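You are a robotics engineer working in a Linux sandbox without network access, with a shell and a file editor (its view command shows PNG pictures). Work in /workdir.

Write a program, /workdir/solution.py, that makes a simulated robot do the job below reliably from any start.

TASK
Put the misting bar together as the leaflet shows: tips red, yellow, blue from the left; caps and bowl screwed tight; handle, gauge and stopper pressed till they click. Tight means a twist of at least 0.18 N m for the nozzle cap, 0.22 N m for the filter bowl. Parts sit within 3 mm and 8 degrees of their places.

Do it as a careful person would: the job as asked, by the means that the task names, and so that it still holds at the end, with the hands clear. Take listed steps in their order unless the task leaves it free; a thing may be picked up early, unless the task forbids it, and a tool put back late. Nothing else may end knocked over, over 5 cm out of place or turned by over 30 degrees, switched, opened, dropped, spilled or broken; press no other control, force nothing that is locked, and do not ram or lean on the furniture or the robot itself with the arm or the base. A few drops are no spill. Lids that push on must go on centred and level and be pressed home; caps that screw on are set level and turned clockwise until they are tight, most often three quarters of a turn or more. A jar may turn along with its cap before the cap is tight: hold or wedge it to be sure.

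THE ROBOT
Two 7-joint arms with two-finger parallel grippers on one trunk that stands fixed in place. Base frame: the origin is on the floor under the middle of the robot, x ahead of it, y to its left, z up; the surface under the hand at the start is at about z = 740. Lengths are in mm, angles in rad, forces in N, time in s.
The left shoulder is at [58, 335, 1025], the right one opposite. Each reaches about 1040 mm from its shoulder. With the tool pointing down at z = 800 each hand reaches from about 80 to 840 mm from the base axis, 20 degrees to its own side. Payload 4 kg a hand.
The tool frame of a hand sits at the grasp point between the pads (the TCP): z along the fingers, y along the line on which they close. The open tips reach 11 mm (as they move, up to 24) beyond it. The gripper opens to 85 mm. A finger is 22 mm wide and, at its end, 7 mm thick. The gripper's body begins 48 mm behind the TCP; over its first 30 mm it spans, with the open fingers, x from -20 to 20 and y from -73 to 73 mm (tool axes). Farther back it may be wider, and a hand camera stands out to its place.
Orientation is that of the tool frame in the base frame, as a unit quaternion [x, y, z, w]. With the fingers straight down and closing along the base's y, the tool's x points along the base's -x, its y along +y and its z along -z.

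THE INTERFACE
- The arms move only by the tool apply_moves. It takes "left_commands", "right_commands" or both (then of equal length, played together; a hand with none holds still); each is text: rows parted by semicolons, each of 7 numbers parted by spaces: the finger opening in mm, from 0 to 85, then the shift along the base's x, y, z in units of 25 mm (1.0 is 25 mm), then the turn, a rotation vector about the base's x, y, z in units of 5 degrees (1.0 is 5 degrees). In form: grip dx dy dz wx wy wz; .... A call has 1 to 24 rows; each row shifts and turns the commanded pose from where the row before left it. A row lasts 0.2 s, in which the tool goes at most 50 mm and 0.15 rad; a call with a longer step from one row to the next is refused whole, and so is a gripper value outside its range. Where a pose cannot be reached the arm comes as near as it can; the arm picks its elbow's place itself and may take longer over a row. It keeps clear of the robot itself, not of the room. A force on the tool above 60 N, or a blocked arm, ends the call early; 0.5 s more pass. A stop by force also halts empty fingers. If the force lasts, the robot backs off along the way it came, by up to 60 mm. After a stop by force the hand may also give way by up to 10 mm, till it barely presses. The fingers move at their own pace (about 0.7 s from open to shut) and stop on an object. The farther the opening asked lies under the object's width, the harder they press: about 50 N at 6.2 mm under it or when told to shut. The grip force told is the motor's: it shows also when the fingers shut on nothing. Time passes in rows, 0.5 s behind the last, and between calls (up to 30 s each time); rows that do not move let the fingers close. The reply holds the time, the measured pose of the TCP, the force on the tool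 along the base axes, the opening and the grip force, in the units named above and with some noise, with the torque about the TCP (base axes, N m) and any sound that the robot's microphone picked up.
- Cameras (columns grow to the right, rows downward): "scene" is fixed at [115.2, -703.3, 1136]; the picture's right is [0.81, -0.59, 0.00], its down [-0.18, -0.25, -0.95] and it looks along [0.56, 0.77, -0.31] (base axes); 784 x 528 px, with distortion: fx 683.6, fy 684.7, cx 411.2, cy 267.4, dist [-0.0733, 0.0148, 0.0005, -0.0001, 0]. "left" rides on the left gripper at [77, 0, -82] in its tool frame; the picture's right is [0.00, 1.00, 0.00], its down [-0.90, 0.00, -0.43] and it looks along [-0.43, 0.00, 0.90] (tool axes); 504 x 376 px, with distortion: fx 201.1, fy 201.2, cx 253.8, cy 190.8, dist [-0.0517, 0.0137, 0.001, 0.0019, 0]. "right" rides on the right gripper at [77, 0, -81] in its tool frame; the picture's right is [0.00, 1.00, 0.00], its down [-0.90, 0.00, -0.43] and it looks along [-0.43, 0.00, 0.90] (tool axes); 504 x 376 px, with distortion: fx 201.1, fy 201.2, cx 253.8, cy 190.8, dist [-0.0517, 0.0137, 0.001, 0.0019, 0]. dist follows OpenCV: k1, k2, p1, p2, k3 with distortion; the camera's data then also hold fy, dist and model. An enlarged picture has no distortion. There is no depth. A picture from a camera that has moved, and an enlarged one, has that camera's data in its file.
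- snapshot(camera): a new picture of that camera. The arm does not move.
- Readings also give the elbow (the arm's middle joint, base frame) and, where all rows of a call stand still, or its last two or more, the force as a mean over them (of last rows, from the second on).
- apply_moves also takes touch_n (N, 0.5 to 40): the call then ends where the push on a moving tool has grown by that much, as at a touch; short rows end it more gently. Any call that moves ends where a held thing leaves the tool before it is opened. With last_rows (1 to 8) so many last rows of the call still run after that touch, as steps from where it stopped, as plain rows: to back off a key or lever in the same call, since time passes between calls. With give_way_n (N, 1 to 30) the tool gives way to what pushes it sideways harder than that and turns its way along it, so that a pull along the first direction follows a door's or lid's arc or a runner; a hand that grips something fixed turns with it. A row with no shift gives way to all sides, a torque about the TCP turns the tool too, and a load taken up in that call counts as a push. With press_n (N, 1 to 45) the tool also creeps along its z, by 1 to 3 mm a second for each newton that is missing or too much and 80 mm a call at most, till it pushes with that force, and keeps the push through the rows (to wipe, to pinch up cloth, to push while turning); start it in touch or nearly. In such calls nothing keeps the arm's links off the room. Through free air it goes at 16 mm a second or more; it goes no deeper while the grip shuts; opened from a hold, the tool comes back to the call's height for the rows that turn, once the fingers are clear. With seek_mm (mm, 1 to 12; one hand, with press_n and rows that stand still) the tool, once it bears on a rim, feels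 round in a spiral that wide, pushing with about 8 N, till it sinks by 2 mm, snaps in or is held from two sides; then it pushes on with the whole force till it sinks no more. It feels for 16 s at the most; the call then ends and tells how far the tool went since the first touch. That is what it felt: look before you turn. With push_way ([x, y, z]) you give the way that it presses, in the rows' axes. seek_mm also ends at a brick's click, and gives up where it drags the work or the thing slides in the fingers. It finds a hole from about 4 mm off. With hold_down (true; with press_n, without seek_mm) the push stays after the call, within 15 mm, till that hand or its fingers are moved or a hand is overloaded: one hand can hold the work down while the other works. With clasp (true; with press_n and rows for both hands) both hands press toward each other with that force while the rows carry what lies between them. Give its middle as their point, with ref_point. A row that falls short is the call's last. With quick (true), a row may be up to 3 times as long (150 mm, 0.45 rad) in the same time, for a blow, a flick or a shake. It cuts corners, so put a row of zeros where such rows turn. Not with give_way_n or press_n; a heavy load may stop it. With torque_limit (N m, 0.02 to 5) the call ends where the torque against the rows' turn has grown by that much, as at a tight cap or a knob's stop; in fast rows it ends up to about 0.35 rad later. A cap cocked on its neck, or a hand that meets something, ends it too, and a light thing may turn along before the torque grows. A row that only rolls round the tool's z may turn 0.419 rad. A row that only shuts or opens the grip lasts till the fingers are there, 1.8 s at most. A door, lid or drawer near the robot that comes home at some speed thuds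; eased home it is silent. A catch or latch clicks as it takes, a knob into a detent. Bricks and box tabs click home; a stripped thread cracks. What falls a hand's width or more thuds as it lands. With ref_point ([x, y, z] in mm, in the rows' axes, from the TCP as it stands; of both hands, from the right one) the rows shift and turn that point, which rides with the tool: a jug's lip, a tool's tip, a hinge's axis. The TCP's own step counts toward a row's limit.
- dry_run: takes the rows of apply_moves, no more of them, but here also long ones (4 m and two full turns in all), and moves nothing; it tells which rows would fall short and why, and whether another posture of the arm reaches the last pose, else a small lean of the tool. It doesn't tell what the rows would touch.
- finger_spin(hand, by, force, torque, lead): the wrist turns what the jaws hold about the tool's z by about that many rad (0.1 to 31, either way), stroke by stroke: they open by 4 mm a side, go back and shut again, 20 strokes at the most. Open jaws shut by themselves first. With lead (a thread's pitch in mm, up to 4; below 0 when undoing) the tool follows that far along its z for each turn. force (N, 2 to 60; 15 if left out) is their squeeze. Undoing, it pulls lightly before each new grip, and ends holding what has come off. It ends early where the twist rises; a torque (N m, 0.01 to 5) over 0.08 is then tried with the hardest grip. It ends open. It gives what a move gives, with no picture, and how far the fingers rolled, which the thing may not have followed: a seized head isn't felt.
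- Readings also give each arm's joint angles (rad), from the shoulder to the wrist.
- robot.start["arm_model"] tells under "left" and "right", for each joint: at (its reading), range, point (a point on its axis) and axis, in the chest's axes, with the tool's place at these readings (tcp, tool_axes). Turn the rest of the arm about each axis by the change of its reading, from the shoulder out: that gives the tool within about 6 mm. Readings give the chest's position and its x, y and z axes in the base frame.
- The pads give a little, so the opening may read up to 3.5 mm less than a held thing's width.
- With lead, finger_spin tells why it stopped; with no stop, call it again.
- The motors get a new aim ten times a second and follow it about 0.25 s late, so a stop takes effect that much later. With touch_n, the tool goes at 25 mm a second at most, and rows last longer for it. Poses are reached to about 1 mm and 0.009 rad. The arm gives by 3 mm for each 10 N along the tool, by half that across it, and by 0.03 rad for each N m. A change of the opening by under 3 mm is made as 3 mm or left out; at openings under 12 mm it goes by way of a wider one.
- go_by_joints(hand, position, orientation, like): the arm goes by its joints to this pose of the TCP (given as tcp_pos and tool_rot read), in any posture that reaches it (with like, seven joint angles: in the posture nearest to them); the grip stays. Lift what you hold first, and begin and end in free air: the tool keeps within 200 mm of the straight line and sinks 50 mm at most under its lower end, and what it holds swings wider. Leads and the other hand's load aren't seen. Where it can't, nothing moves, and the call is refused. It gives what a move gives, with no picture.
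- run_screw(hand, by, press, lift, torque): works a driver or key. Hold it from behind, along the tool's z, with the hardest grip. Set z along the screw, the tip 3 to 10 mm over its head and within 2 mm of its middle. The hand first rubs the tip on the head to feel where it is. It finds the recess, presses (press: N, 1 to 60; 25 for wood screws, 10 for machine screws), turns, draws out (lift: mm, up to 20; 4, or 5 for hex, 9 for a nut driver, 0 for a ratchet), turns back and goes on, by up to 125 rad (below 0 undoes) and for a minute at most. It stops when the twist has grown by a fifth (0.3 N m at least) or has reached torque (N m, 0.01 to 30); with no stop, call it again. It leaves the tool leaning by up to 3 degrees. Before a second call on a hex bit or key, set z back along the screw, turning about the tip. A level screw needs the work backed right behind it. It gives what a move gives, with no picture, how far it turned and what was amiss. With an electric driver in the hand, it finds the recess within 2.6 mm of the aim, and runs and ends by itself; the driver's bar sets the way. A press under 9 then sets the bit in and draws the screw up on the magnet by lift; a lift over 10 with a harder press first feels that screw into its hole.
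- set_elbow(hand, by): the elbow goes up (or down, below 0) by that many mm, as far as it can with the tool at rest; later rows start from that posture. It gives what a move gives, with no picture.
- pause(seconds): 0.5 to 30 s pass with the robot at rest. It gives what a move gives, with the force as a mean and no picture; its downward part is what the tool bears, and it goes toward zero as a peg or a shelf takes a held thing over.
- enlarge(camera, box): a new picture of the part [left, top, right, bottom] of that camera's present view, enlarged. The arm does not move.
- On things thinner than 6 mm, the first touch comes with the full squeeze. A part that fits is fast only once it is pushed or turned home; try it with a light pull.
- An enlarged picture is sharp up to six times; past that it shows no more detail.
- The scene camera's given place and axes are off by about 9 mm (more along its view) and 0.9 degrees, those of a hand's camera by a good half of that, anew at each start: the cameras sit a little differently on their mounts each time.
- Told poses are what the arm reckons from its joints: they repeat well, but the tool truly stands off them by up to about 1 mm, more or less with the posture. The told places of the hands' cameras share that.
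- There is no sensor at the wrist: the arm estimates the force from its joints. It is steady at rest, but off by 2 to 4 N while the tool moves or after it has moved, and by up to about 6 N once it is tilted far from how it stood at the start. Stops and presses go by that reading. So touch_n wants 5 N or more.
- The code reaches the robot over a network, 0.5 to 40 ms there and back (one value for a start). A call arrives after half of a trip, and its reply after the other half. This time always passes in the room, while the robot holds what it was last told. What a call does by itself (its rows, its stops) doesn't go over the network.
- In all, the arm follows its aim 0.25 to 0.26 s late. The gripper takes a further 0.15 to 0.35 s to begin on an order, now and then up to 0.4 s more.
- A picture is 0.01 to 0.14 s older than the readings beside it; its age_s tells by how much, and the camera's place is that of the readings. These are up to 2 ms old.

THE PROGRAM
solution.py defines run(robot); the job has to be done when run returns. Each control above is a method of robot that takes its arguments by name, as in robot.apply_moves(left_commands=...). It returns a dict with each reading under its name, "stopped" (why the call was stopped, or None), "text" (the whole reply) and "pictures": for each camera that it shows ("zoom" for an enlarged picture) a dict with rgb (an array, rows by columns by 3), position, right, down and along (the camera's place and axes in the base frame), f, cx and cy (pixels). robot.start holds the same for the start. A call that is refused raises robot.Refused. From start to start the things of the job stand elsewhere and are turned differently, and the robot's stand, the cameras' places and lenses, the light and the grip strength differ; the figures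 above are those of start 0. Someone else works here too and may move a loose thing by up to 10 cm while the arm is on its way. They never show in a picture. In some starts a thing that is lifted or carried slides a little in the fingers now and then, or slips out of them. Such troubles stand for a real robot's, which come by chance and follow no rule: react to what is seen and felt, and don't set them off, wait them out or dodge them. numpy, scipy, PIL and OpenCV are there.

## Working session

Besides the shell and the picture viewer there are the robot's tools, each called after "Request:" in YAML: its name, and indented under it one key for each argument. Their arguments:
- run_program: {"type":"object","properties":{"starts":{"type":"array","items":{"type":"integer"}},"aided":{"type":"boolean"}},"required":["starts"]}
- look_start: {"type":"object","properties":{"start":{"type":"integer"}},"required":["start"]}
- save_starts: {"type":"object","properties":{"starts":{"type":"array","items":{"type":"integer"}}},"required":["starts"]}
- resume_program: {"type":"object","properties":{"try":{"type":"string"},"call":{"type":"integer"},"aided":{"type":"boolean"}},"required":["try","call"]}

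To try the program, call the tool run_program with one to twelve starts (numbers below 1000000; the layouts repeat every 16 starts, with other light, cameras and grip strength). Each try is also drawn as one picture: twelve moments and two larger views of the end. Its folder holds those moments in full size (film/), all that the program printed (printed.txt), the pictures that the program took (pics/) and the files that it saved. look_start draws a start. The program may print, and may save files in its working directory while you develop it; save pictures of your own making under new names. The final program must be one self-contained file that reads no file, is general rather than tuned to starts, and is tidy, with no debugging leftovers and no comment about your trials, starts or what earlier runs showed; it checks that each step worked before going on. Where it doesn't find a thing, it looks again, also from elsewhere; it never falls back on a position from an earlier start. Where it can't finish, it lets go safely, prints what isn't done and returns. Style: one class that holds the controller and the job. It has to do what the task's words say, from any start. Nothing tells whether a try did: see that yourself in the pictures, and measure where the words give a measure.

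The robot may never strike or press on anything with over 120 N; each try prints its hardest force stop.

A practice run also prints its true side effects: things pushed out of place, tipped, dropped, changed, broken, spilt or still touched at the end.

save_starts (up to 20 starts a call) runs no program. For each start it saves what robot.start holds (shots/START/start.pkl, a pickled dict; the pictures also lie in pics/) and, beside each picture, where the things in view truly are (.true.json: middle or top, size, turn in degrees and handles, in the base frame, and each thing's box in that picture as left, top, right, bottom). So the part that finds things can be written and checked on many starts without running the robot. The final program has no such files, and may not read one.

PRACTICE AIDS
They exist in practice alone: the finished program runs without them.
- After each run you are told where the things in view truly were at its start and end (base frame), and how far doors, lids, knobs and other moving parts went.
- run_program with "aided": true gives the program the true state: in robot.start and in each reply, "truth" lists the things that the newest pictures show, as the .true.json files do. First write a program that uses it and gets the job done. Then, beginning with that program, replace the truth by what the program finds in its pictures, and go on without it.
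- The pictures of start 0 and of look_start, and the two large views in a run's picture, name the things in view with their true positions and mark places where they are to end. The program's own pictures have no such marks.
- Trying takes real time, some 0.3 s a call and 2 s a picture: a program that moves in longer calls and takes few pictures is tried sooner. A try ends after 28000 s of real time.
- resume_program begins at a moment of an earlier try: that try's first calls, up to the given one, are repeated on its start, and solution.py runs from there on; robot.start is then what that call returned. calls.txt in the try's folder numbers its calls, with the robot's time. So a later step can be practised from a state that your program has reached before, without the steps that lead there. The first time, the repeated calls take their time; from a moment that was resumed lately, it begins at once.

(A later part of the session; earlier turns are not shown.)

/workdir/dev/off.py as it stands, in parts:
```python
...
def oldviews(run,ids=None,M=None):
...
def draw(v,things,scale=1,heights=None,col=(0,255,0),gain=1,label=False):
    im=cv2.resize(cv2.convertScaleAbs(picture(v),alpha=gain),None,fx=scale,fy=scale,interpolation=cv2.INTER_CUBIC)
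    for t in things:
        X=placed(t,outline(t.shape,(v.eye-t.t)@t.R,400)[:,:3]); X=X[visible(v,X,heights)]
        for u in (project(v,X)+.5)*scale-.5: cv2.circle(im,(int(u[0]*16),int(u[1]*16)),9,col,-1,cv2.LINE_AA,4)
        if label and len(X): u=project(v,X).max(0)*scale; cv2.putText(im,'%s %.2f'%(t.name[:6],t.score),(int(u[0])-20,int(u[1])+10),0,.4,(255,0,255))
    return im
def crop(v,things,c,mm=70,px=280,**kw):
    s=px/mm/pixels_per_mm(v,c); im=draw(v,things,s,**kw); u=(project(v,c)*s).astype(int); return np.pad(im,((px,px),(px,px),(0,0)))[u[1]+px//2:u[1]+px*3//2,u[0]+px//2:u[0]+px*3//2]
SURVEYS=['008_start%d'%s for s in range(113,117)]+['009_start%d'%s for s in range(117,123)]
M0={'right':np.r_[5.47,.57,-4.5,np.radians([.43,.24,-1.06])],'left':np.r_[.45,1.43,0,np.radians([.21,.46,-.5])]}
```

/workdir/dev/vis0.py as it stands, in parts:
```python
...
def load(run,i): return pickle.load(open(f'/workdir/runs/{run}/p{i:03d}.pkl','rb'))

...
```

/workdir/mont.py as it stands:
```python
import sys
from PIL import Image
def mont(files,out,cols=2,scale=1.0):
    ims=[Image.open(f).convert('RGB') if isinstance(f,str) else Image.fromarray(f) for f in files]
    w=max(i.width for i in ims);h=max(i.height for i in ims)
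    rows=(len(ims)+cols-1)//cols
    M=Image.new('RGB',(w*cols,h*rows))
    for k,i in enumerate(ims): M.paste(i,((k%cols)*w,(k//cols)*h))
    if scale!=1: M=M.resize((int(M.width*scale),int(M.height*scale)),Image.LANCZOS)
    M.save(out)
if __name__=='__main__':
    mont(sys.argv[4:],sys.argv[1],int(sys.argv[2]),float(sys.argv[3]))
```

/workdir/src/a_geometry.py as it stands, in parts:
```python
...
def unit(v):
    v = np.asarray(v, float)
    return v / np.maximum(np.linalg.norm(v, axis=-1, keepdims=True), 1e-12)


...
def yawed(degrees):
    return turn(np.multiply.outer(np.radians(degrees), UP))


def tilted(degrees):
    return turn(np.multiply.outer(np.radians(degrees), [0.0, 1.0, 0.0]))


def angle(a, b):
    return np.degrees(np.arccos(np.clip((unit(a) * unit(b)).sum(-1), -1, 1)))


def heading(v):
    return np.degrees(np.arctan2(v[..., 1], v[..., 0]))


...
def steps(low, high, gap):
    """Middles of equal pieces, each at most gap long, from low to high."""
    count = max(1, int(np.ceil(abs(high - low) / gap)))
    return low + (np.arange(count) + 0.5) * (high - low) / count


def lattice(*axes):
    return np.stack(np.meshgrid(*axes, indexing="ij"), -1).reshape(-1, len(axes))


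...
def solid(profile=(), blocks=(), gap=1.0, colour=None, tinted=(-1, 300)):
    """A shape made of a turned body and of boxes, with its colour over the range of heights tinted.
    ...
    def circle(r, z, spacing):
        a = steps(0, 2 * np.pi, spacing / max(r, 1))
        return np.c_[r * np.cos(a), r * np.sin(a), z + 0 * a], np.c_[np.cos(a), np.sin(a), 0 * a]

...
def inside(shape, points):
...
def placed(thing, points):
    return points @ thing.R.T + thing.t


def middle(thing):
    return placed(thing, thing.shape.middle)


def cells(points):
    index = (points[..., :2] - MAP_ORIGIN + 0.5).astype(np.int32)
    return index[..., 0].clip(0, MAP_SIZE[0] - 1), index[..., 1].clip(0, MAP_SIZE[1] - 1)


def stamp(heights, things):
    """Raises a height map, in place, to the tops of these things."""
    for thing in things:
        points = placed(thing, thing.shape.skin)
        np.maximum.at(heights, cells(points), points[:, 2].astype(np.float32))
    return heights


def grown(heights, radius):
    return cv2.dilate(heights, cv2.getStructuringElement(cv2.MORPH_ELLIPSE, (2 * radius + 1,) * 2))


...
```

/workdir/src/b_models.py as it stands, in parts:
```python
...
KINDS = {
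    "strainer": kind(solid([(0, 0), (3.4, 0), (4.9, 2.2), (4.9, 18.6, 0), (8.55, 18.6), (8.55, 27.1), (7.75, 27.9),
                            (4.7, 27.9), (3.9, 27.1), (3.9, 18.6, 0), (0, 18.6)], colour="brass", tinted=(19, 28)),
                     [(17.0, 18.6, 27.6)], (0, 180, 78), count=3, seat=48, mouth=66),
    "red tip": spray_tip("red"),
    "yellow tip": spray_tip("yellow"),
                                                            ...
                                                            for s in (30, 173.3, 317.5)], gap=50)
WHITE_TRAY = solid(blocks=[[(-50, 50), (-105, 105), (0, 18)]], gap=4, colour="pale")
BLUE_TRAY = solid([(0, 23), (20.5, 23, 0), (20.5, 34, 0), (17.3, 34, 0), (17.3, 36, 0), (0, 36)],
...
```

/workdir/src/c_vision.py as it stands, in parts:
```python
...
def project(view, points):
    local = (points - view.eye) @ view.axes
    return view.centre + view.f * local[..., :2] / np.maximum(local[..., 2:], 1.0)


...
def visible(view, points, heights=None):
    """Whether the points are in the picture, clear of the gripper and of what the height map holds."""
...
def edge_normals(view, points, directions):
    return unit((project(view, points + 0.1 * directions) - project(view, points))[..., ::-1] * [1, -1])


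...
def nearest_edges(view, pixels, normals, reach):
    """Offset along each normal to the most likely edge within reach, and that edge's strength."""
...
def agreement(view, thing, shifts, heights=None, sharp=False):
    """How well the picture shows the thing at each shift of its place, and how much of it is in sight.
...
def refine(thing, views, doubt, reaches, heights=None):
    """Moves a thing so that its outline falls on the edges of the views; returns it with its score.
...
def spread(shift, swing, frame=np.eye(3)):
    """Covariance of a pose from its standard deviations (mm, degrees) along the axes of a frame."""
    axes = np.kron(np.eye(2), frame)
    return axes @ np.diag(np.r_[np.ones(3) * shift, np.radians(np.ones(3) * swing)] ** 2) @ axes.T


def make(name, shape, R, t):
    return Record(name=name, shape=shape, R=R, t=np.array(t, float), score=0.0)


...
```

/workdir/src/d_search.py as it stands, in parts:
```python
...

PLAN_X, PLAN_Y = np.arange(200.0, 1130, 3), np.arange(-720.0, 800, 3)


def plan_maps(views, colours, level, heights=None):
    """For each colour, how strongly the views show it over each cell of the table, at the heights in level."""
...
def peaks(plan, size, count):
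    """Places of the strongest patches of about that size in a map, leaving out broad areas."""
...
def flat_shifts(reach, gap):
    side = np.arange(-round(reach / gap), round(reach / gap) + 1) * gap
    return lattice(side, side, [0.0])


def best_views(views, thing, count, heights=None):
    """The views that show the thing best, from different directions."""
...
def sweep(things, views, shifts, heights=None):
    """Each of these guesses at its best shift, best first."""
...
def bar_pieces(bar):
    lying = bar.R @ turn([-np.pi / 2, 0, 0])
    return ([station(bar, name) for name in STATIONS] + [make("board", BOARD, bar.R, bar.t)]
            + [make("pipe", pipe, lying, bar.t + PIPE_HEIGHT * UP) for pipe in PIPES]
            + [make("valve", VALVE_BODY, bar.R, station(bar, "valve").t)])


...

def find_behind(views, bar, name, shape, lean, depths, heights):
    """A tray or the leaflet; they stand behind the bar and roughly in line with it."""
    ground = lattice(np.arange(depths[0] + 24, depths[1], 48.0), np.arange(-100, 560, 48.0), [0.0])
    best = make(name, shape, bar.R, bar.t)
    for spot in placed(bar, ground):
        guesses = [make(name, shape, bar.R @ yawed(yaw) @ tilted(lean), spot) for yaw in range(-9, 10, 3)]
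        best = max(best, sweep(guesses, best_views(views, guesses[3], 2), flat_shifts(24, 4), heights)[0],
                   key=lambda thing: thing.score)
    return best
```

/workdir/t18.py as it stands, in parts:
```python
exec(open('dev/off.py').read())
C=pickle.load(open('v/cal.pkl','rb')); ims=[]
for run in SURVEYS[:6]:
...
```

View /workdir/v/a.png

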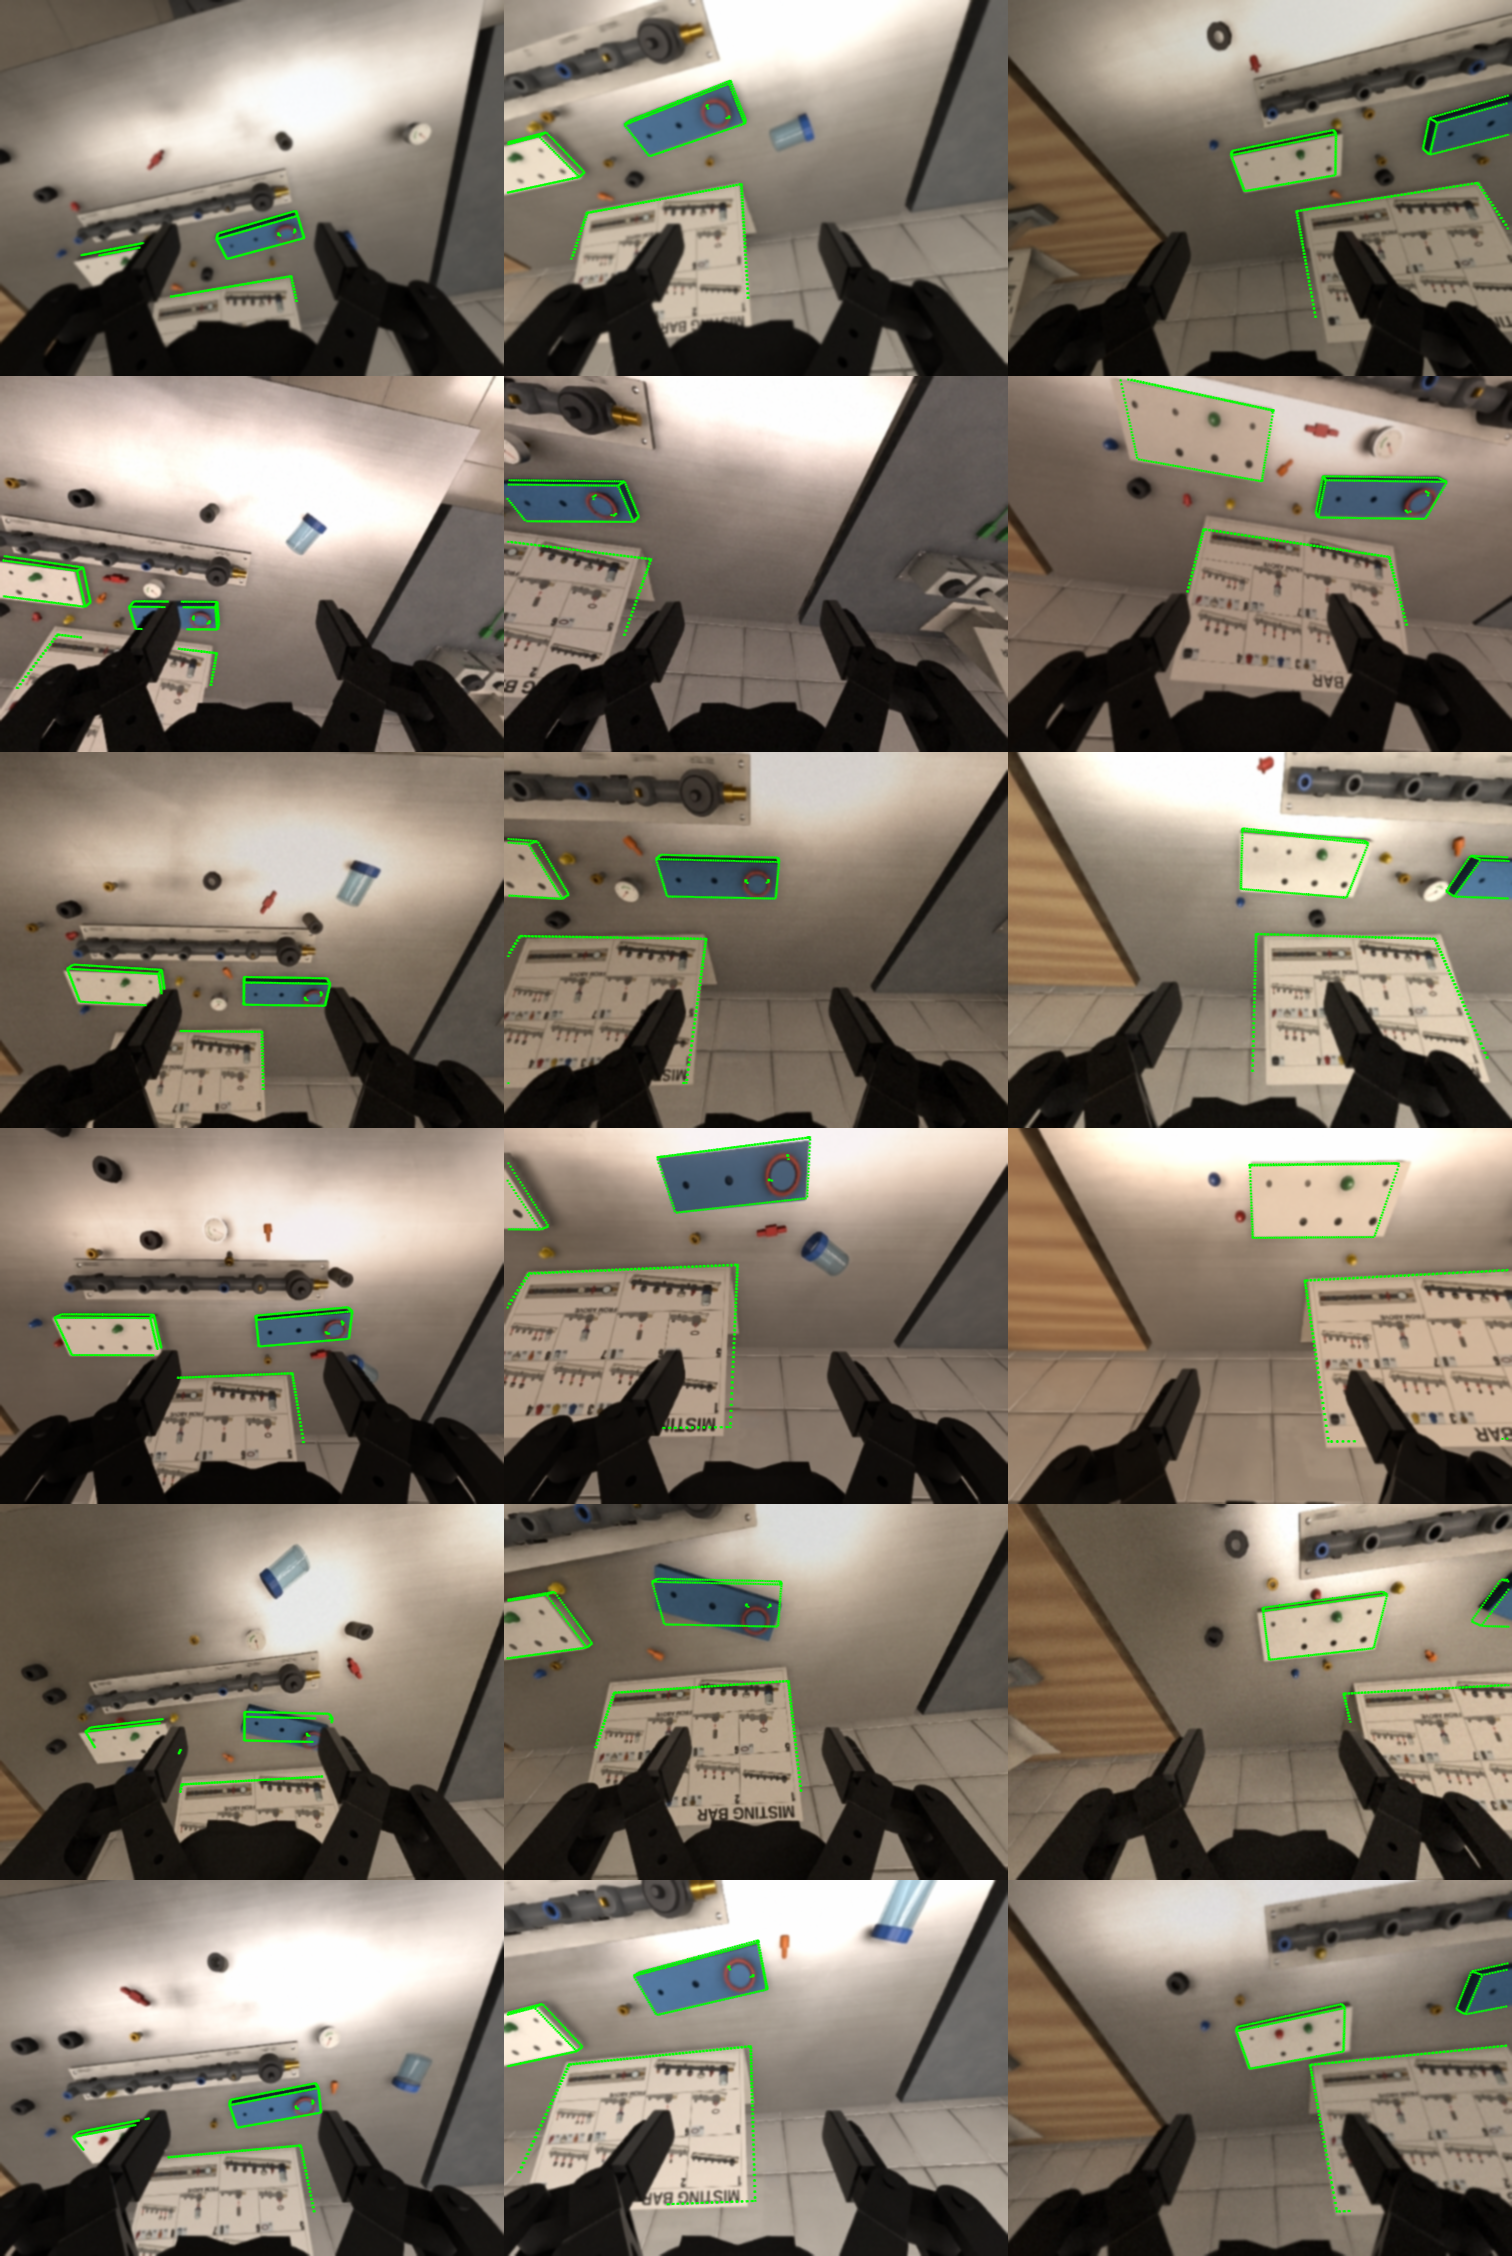

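```bash
cd /workdir; cat > t19.py <<'E'
exec(open('dev/off.py').read())
C=pickle.load(open('v/cal.pkl','rb')); ims=[]
G={'008_start116':((132,8,0),(262,222,2)),'009_start118':((181,8,6),(262,268,0)),'008_start115':((121,22,-3),(287,168,0)),'008_start113':((130,8,0),(295,233,0))}
for run,(w,l) in G.items():
    bar,M=C[run]; vs,T=oldviews(run,None,M); wide=[v for v in vs if v.f<300]; tiles=[v for v in vs if v.f>300]
    # fit each box face separately: parameters by direct edge fitting
    for nm,(x,y,a),d0 in(('white',w,[50,111,18,0]),('leaf',l,[0,212,297,21])):
        def build(p):
            d=p[3:]; box=[[(-d[0],d[0]),(-d[1],d[1]),(0,d[2])]] if nm=='white' else [[(0,1),(-d[1],d[1]),(0,d[2])]]
            return np.array(box[0]),bar.R@yawed(p[2])@tilted(d[3] if nm=='leaf' else 0),placed(bar,np.array([p[0],p[1],0]))
        p=np.r_[x,y,a,d0].astype(float)
        def pts(p):
            b,R,t=build(p); s=np.linspace(.03,.97,40); E=[]
            cs=[(0,0,1),(0,1,1),(1,1,1),(1,0,1)] if nm=='white' else [(0,0,0),(0,1,0),(0,1,1),(0,0,1)]
            cs=np.array([[b[k,c[k]] for k in range(3)] for c in cs]); P=np.concatenate([cs[k]+s[:,None]*(cs[(k+1)%4]-cs[k]) for k in range(4)]); D=np.repeat(unit(np.roll(cs,-1,0)-cs),40,0)
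            return P@R.T+t,D@R.T
        for reach in(8,6,5,4,3,2,2):
            P,D=pts(p); obs=[]
            for v in (wide if reach>4 else vs):
                ok=visible(v,P)
                if ok.sum()<3: continue
                u=project(v,P[ok]); n=edge_normals(v,P[ok],D[ok]); o,st=nearest_edges(v,u,n,reach); obs.append((v,ok,u+n*o[:,None],n,np.minimum(st/10,1)))
            f=lambda q:np.concatenate([((project(v,pts(q)[0][ok])-u)*n).sum(1)*s for v,ok,u,n,s in obs]+[(q-p)*.01])
            p=least_squares(f,p,loss='cauchy',f_scale=.7).x
        print(run,nm,p)
E
python3 t19.py
```

```text
008_start116 white [128.92  10.49  -0.09  50.55 110.    23.9    0.  ]
008_start116 leaf [264.95 219.34   2.2    0.   210.3  295.94  28.1 ]
009_start118 white [177.85  13.81   5.63  50.48 110.75  23.04   0.  ]
009_start118 leaf [259.96 265.14  -0.83  -0.   210.21 301.31  27.9 ]
008_start115 white [119.59  22.95  -1.26  50.2  110.18  23.71   0.  ]
008_start115 leaf [ 284.53  173.03    2.89    0.    210.72 1260.81   27.45]
008_start113 white [130.21  10.21  -0.02  50.44 110.45  23.67   0.  ]
008_start113 leaf [292.02 238.92  -0.32   0.   210.9  724.51  26.08]
```

```bash
cd /workdir; python3 - <<'E'
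b=open('src/b_models.py').read()
b=b[:b.index('WHITE_TRAY =')]+'''WHITE_TRAY = solid(blocks=[[(-50.3, 50.3), (-110.2, 110.2), (0, 23)]], gap=4, colour="pale")
BLUE_TRAY = solid([(0, 23), (20.5, 23, 0), (20.5, 34, 0), (17.3, 34, 0), (17.3, 36, 0), (0, 36)],
                  [[(-35, 35), (-173, 37), (0, 23)]], gap=4, colour="blue")
LEAFLET = solid(blocks=[[(0, 0.5), (-210.5, 210.5), (0, 299)]], gap=8, colour="pale")
LEAFLET_STAND = solid(blocks=[[(140, 250), (-210, 210), (263, 264)]], gap=99)
# Shape, lean and range of distances behind the bar.
SURROUNDINGS = {"white tray": (WHITE_TRAY, 0, (70, 220)), "blue tray": (BLUE_TRAY, 0, (60, 210)),
                "leaflet": (LEAFLET, 28, (200, 390))}


'''
open('src/b_models.py','w').write(b)
d=open('src/d_search.py').read()
d=d[:d.index('def find_behind')]+'''def find_behind(overviews, views, bar, name, heights):
    """A tray or the leaflet; they stand behind the bar and roughly in line with it."""
    shape, lean, depths = SURROUNDINGS[name]
    found = []
    for spot in placed(bar, lattice(steps(*depths, 52), steps(-120, 600, 52), [0.0])):
        yaws = np.arange(-12, 13, 2) if lean else np.arange(-30, 31, 4)
        guesses = [make(name, shape, bar.R @ yawed(yaw) @ tilted(lean), spot) for yaw in yaws]
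        chosen = best_views(overviews, guesses[len(yaws) // 2], 2)
        if chosen:
            found += sweep(guesses, chosen, flat_shifts(24, 4), heights)[:2]
    found = sorted(found, key=lambda thing: -thing.score)[:5]
    return max((refine(thing, best_views(views, thing, 4), spread([5, 5, 0.3], [0.1, 0.1, 2]), (7, 5, 3, 2, 2), heights)
                for thing in found), key=lambda thing: thing.score, default=None)


def height_map(bar, surroundings):
    things = bar_pieces(bar) + surroundings
    things += [make("stand", LEAFLET_STAND, thing.R @ tilted(-SURROUNDINGS["leaflet"][1]), thing.t)
               for thing in surroundings if thing.name == "leaflet"]
    return stamp(np.full(MAP_SIZE, TABLE, np.float32), things)


def resting(name, R, spot, level):
    """A part turned by R with its middle over a spot and its lowest point at a level."""
    shape = KINDS[name].shape
    return make(name, shape, R, np.r_[spot[:2] - (R @ shape.middle)[:2], level - (shape.skin @ R[2]).min()])


def levels_near(heights, spot):
    """The heights of the flat tops around a spot; a tray also holds things in its holes."""
    patch = heights[cells(spot + lattice(*[np.arange(-14, 15.0)] * 2))].round()
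    levels, counts = np.unique(patch, return_counts=True)
    levels = list(levels[(counts > 45) & (levels < TABLE + 37)])
    return levels + [TABLE + 18] * (TABLE + 23 in levels)


def fit_part(guess, views, heights, free=False):
    """Refines a part's pose; unless it is free to lean, it keeps its tilt and stays on its support."""
    doubt = spread([3, 3, 3], 12) if free else spread([3, 3, 0.7], [1, 1, 8])
    return refine(guess, views, doubt, (2.5, 1.8, 1.2, 1, 1) if free else (2, 1.2, 1), heights)


def identify(name, spot, views, heights, reach=12):
    """The pose in which a part of this kind near a spot explains the views best, or None."""
    model, levels = KINDS[name], levels_near(heights, spot)
    if not levels:
        return None
    views = best_views(views, resting(name, np.eye(3), spot, max(levels)), 3, heights)
    shifts, best = flat_shifts(reach, 1.5), None
    for tilts, free in ((model.rests[:1], False), (model.rests[1:], False), ((25, 55, 125), True)):
        turns = [yawed(yaw) @ tilted(tilt) for tilt in tilts
                 for yaw in range(0, 1 if model.round and tilt % 180 == 0 else 360, 30 if free else 15)]
        guesses = [resting(name, R, spot, level) for R in turns for level in (levels[:1] if free else levels)]
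        if not guesses or not views:
            continue
        if len(guesses) > 8:
            guesses = sweep(guesses, views[:1], shifts, heights)[:6]
        for guess in sweep(guesses, views, flat_shifts(4.5, 1.5) if guesses[0].score else shifts, heights)[:3]:
            if guess.score > 0.25:
                part = fit_part(guess, views, heights, free)
                if best is None or part.score > best.score + 0.03 * free:
                    best = part
        if best and best.score > SURE:
            break
    return best


def overlapping(a, b):
    return inside(b.shape, (placed(a, a.shape.few * 0.8 + a.shape.middle * 0.2) - b.t) @ b.R).mean() > 0.05 \\
        or np.linalg.norm(middle(a) - middle(b)) < 11


def find_parts(views, known, heights):
    """The parts that the views show besides the known ones."""
    missing = {name: model.count - sum(part.name == name for part in known) for name, model in KINDS.items()}
    missing = {name: count for name, count in missing.items() if count > 0}
    support = heights[cells(lattice(PLAN_X, PLAN_Y))]
    open_ground = grown(support.reshape(len(PLAN_X), -1), 1) < TABLE + 37
    plans = plan_maps(views, sorted({KINDS[name].shape.colour for name in missing}),
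                      np.minimum(support + 12, TABLE + 38), heights)
    parts, doubtful = list(known), []
    for name, count in missing.items():
        shape = KINDS[name].shape
        for spot in peaks(plans[shape.colour] * open_ground, min(shape.span / 2, 30), 14):
            if count and all(np.linalg.norm(spot - middle(part)[:2]) > part.shape.span / 3 for part in parts):
                part = identify(name, spot, views, heights, 12 + 15 * (shape.span > 60))
                if part and part.score > SURE and not any(overlapping(part, other) for other in parts):
                    parts.append(part)
                    count -= 1
                elif part and part.score > LIKELY:
                    doubtful.append(part)
    for part in sorted(doubtful, key=lambda part: -part.score):
        if (sum(other.name == part.name for other in parts) < KINDS[part.name].count
                and not any(overlapping(part, other) for other in parts)):
            parts.append(part)
    return parts[len(known):]


'''
d=d.replace('''np.arange(-720.0, 800, 3)
''','''np.arange(-720.0, 800, 3)
LIKELY, SURE = 0.5, 0.8
''')
open('src/d_search.py','w').write(d)
E
cat >> dev/off.py <<'E'
TN={'strainer':'nozzle strainer','cap':'nozzle cap','ring':'sealing ring','cartridge':'filter cartridge','bowl':'filter bowl','handle':'valve handle','stopper':'drain stopper','gauge':'pressure gauge'}
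def tname(n): return TN.get(n,n.replace(' tip',' spray tip'))
def compare(parts,T):
    out=[]
    for p in parts:
        c=[t for t in T if t['name']==tname(p.name)]
        if not c: out.append('%s?%.2f'%(p.name,p.score)); continue
        t=min(c,key=lambda t:np.linalg.norm(t['centre']-middle(p))); e=middle(p)-t['centre']; da=angle(p.R[:,2],UP)-t['tilt']
        bad=np.linalg.norm(e)>7 or abs(da)>10
        out.append(('!!%s %.2f e%s tilt %.0f/%.0f'%(p.name,p.score,e.round(),angle(p.R[:,2],UP),t['tilt'])) if bad else '%s %.2f'%(p.name[:4],p.score))
    for n,k in KINDS.items():
        m=k.count-sum(p.name==n for p in parts)
        if m: out.append('!!MISSING %s'%n)
    return ', '.join(out)
E
cat > t18.py <<'E'
exec(open('dev/off.py').read())
C=pickle.load(open('v/cal.pkl','rb')); ims=[]; S={}
for run in SURVEYS:
    bar,M=C[run]; vs,T=oldviews(run,None,M); wide=[v for v in vs if v.f<300]; tiles=[v for v in vs if v.f>300]
    H=height_map(bar,[]); th=[]; t0=time.time()
    for n in SURROUNDINGS:
        t=find_behind(wide,vs,bar,n,H); th.append(t)
        print(n[:5],'%.2f'%t.score,((t.t-bar.t)@bar.R).round(),'%.1f'%heading((bar.R.T@t.R)[:,0]),end=' | ')
    print('%.1f'%(time.time()-t0)); S[run]=[(t.name,t.R,t.t) for t in th]
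    H=height_map(bar,th); t0=time.time(); parts=find_parts(tiles,[],H); print(run,'%.1f'%(time.time()-t0),compare(parts,T))
    ims+=[draw(wide[k],th,1.0)[:280] for k in(4,5)]
pickle.dump(S,open('v/sur.pkl','wb'))
mont(ims,'v/a.png',4,.8)
E
python3 t18.py
```

```text
white 0.86 [130.  10.   0.] 0.0 | blue  0.83 [112. 463.  -0.] 5.7 | leafl 0.91 [291. 238.   0.] -0.4 | 9.8
008_start113 53.0 cap 0.81, cap 0.83, cap 0.80, cart 0.85, hand 0.85, stop 0.82, red  0.79, stra 0.79, stra 0.79, stra 0.77, bowl 0.76, blue 0.75, gree 0.74, yell 0.72, ring 0.68, !!gauge 0.58 e[591. 109.  11.] tilt 132/0
white 0.86 [111.  -1.   0.] 1.0 | blue  0.86 [143. 394.  -0.] 9.3 | leafl 0.93 [255. 219.   0.] -0.5 | 10.3
008_start114 51.4 stra 0.81, stra 0.81, cap 0.84, cap 0.81, cart 0.86, hand 0.85, blue 0.79, cap 0.79, stop 0.79, stra 0.79, gree 0.78, yell 0.74, bowl 0.74, ring 0.73, red  0.69, !!gauge 0.55 e[ 388. -480.    9.] tilt 131/0
white 0.89 [120.  23.   0.] -1.2 | blue  0.85 [130. 504.  -0.] 0.0 | leafl 0.84 [284. 173.   0.] 2.8 | 11.0
008_start115 52.3 stra 0.84, red  0.81, cap 0.82, cap 0.85, cart 0.83, hand 0.86, stop 0.84, stra 0.80, yell 0.79, stra 0.79, cap 0.77, blue 0.75, gree 0.74, !!gauge 0.74 e[138. -61.   7.] tilt 128/0, bowl 0.71, ring 0.70
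white 0.89 [129.  11.   0.] -0.1 | blue  0.88 [102. 519.   0.] 5.3 | leafl 0.91 [266. 222.  -0.] 2.3 | 10.7
008_start116 47.5 stra 0.82, stra 0.82, blue 0.80, cart 0.81, hand 0.89, stop 0.83, cap 0.79, red  0.78, yell 0.78, cap 0.77, stra 0.76, !!cap 0.76 e[655. 659.   8.] tilt 115/0, bowl 0.75, gree 0.74, ring 0.73, !!gauge 0.53 e[632. 504.   9.] tilt 131/0
white 0.88 [131.  10.   0.] 0.1 | blue  0.90 [169. 469.   0.] -24.2 | leafl 0.96 [288. 309.   0.] -2.0 | 12.8
009_start117 63.0 stra 0.83, cap 0.83, cap 0.82, cart 0.86, !!handle 0.87 e[6. 3. 0.] tilt 1/0, stop 0.86, cap 0.79, yell 0.79, blue 0.78, stra 0.78, stra 0.78, gree 0.75, red  0.75, ring 0.71, !!gauge 0.62 e[612. 429.  -0.] tilt 180/0, bowl 0.59
white 0.91 [178.  14.   0.] 5.6 | blue  0.86 [108. 497.  -0.] 5.4 | leafl 0.87 [260. 263.   0.] -0.7 | 12.3
009_start118 56.6 stra 0.80, stra 0.83, cap 0.83, cart 0.82, hand 0.82, stop 0.85, cap 0.80, cap 0.79, stra 0.77, blue 0.76, yell 0.75, red  0.75, ring 0.72, gree 0.69, bowl 0.69, gaug 0.61
white 0.87 [130.  10.  -0.] -0.0 | blue  0.90 [129. 470.   0.] -0.2 | leafl 0.86 [289. 256.   0.] 2.5 | 7.0
009_start119 39.9 stra 0.82, cap 0.80, cap 0.83, cart 0.81, hand 0.91, stop 0.87, red  0.77, stra 0.76, blue 0.76, yell 0.76, cap 0.75, gree 0.75, ring 0.73, stra 0.70, !!gauge 0.68 e[94. 31. -6.] tilt 47/0, bowl 0.60
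white 0.85 [130.  10.   0.] -0.0 | blue  0.82 [111. 538.  -0.] 2.5 | leafl 0.79 [279. 358.  -0.] 1.9 | 7.0
009_start120 43.8 stra 0.82, stra 0.84, cap 0.80, hand 0.83, stop 0.83, stra 0.80, blue 0.78, cap 0.77, cap 0.76, red  0.73, gree 0.71, bowl 0.70, !!gauge 0.69 e[437. 110.   8.] tilt 125/0, yell 0.69, ring 0.68, !!cartridge 0.54 e[-565.  108.  -15.] tilt 90/0
white 0.88 [130.  10.   0.] -0.0 | blue  0.85 [152. 473.   0.] 7.8 | leafl 0.96 [293. 214.   0.] 2.0 | 6.8
009_start121 30.8 stra 0.85, stra 0.82, stra 0.81, yell 0.82, cap 0.84, cap 0.83, cap 0.83, cart 0.82, stop 0.83, blue 0.80, hand 0.79, bowl 0.77, gree 0.76, red  0.75, !!gauge 0.69 e[  312. -1043.    -3.] tilt 37/0, ring 0.69
white 0.87 [158.  27.  -0.] -5.3 | blue  0.87 [172. 511.  -0.] -12.6 | leafl 0.90 [258. 233.   0.] -1.4 | 6.7
009_start122 32.0 stra 0.82, stra 0.81, stra 0.82, red  0.81, cap 0.84, cart 0.81, hand 0.87, stop 0.89, cap 0.80, cap 0.79, !!blue tip 0.79 e[139. 663.  -0.] tilt 128/0, gree 0.77, bowl 0.77, yell 0.76, ring 0.72, !!gauge 0.70 e[ 355. -180.   -6.] tilt 56/0
```

View /workdir/v/a.png

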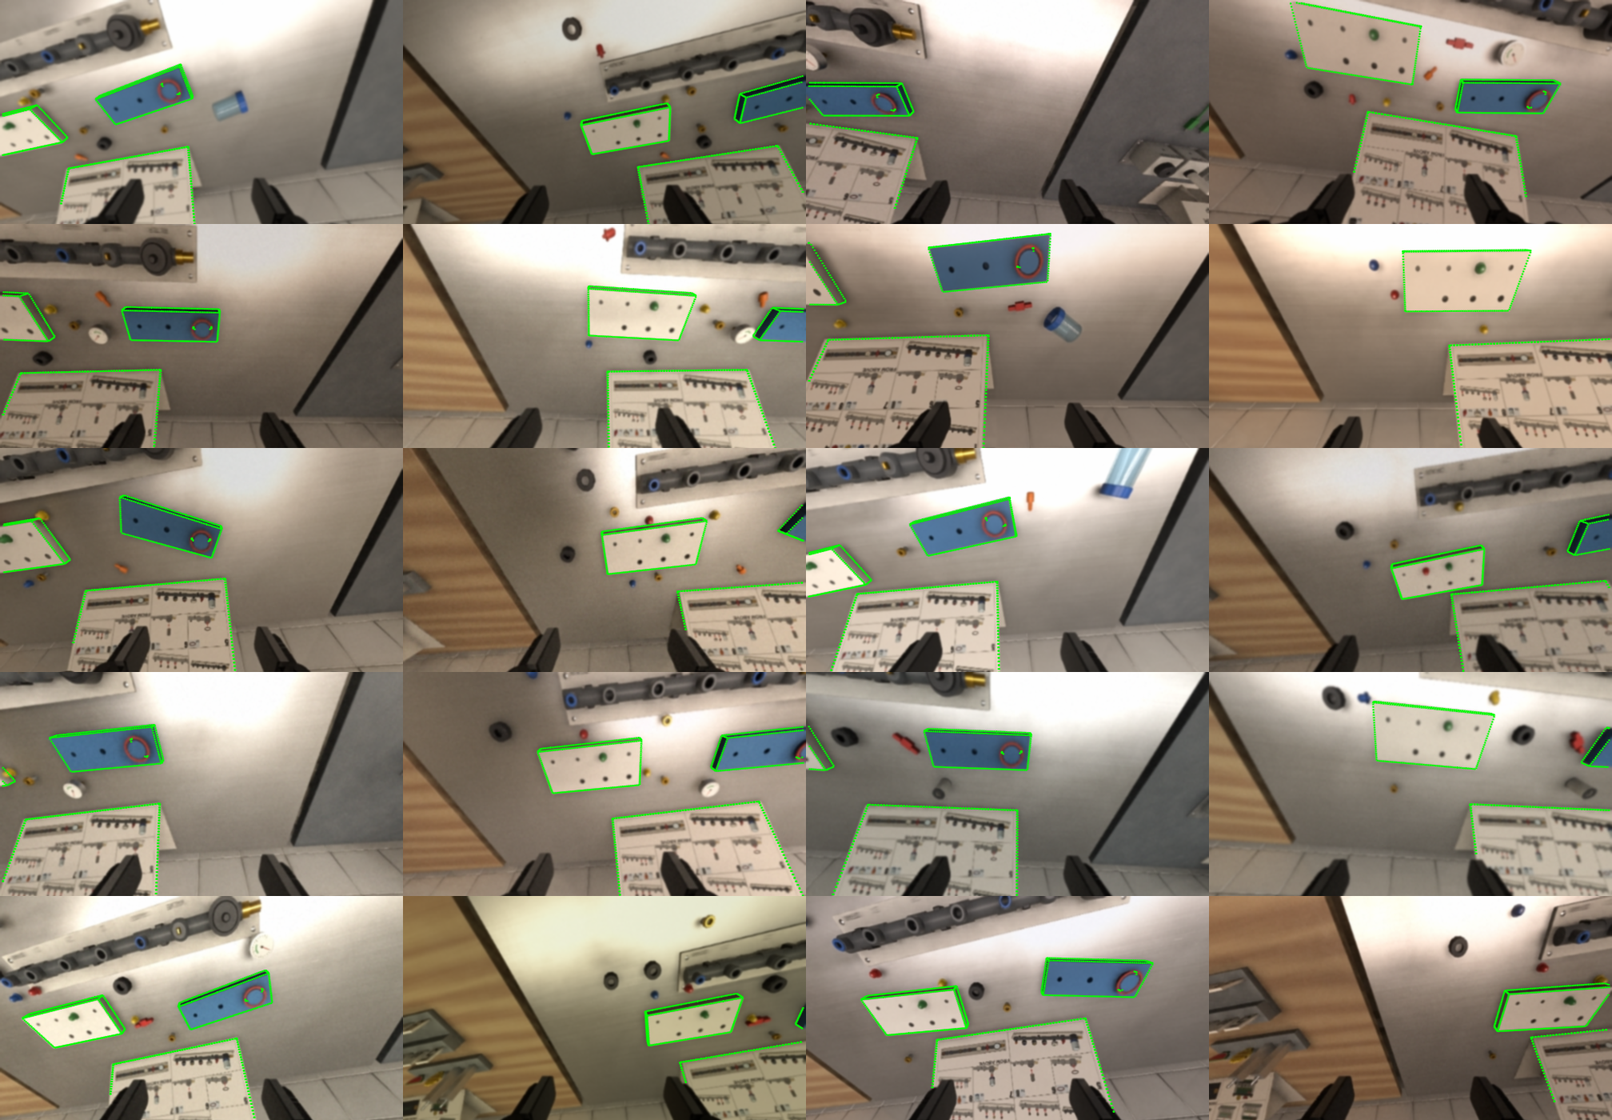

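```bash
cd /workdir; cat >> dev/off.py <<'E'
def world(run):
    bar,M=pickle.load(open('v/cal.pkl','rb'))[run]; vs,T=oldviews(run,None,M)
    th=[make(n,SURROUNDINGS[n][0],R,t) for n,R,t in pickle.load(open('v/sur.pkl','rb'))[run]]
    return bar,vs,T,th,height_map(bar,th)
E
cat > t20.py <<'E'
exec(open('dev/off.py').read())
ims=[]
for run in SURVEYS:
    bar,vs,T,th,H=world(run); tiles=[v for v in vs if v.f>300]
    t=[t for t in T if t['name']=='pressure gauge'][0]
    p=identify('gauge',np.array(t['centre'][:2]),tiles,H); V=best_views(tiles,p,3,H)
    print(run,compare([p],T)[:40].split('!!MISS')[0],[round(agreement(v,p,o[None],H,True)[0][0],2) for v,o in zip(V,p.offsets)],p.offsets.round(1).tolist())
    ims+=([crop(v,[p],middle(p),90,200) for v in V]+[np.zeros((200,200,3),np.uint8)]*3)[:3]
mont(ims,'v/a.png',6)
E
python3 t20.py
```

```text
008_start113 gaug 0.53,  [np.float64(0.53), np.float64(0.52)] [[0.6, 3.5, -4.5], [0.6, 0.3, -2.7]]
008_start114 gaug 0.66,  [np.float64(0.71), np.float64(0.43), np.float64(0.57)] [[0.1, 0.7, -0.9], [-0.0, 1.1, 0.9], [0.0, -0.2, -0.3]]
008_start115 gaug 0.61,  [np.float64(0.6), np.float64(0.59), np.float64(0.65)] [[-0.3, -0.6, 0.7], [-0.3, 0.5, 1.2], [0.0, 0.1, -0.4]]
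008_start116 gaug 0.79,  [np.float64(0.81), np.float64(0.86), np.float64(0.69)] [[-0.2, 0.2, 0.4], [0.3, -0.7, -2.5], [0.0, -0.5, -0.5]]
009_start117 gaug 0.60,  [np.float64(0.48), np.float64(0.66), np.float64(0.66)] [[3.1, -0.2, -15.8], [-0.3, -0.1, 0.4], [-0.6, 1.4, 1.6]]
009_start118 gaug 0.60,  [np.float64(0.6), np.float64(0.6), np.float64(0.6)] [[-0.3, -0.5, 1.3], [0.2, 0.7, -0.4], [-0.7, 0.4, 1.6]]
009_start119 gaug 0.58,  [np.float64(0.58), np.float64(0.55), np.float64(0.69)] [[-0.7, 0.8, 1.2], [-0.1, -0.4, 0.8], [1.1, 0.4, -1.4]]
009_start120 gaug 0.62,  [np.float64(0.68), np.float64(0.66), np.float64(0.52)] [[-0.2, 0.1, -0.2], [0.2, -0.8, -2.1], [1.0, 6.5, -5.8]]
009_start121 gaug 0.63,  [np.float64(0.75), np.float64(0.55), np.float64(0.59)] [[0.0, 0.2, -0.4], [0.8, 0.9, -1.7], [-0.4, 0.0, 0.7]]
009_start122 gaug 0.67,  [np.float64(0.75), np.float64(0.6)] [[0.1, -0.8, 0.8], [2.1, 2.8, -9.9]]
```

View /workdir/v/a.png

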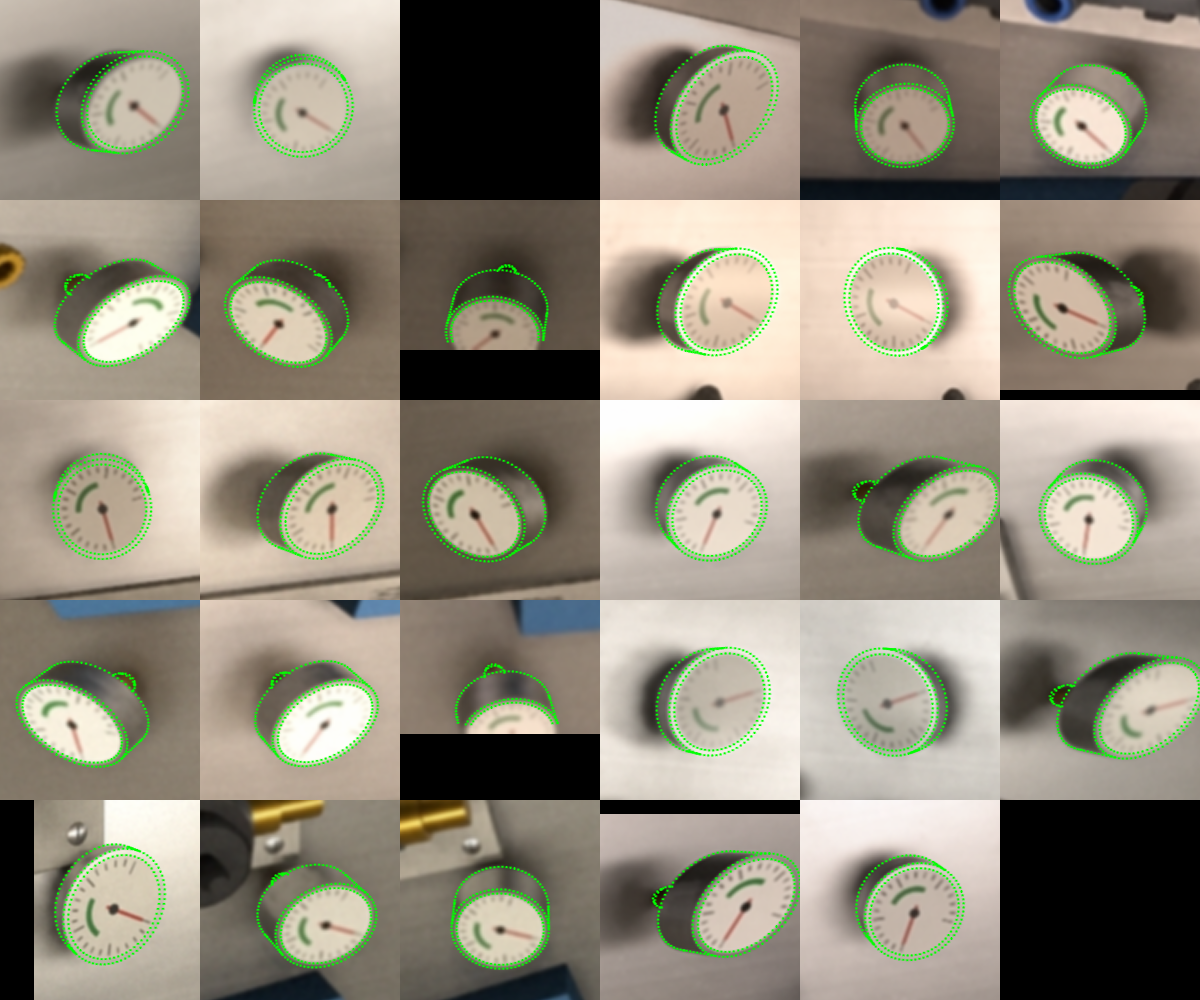

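```bash
cd /workdir; cat > t21.py <<'E'
exec(open('dev/off.py').read())
vs,T=oldviews('005_start0',[78,79],M0); v=vs[0]
H=np.full(MAP_SIZE,TABLE,np.float32)
t=[t for t in T if t['name']=='pressure gauge'][0]; print(t)
p=identify('gauge',np.array(t['centre'][:2]),vs,H); print(p.t,p.score,p.offsets)
a=np.arange(-25,25,.1); X,Y=np.meshgrid(a,-a); P=np.stack([X,Y,0*X+42],-1)@yawed(t['yaw']).T+p.t+p.offsets[0]
im=cv2.remap(v.rgb,project(v,P).astype(np.float32),None,cv2.INTER_CUBIC)
for r in(5,10,15,20): cv2.circle(im,(250,250),r*10,(255,0,255),1)
mont([im,crop(v,[p],middle(p),70,500),crop(vs[1],[p],middle(p),70,500)],'v/a.png',3)
E
python3 t21.py
```

```text
{'name': 'pressure gauge', 'centre': [493.0, 350.0, 761.0], 'size': [42.0, 42.0, 42.0], 'yaw': -75.0, 'tilt': 0, 'foot_top_z': [740.0, 782.0]}
[492.59 350.43 739.89] 0.736417364899832 [[ 0.13  0.11 -0.19]
 [-0.18 -0.05 -0.2 ]]
```

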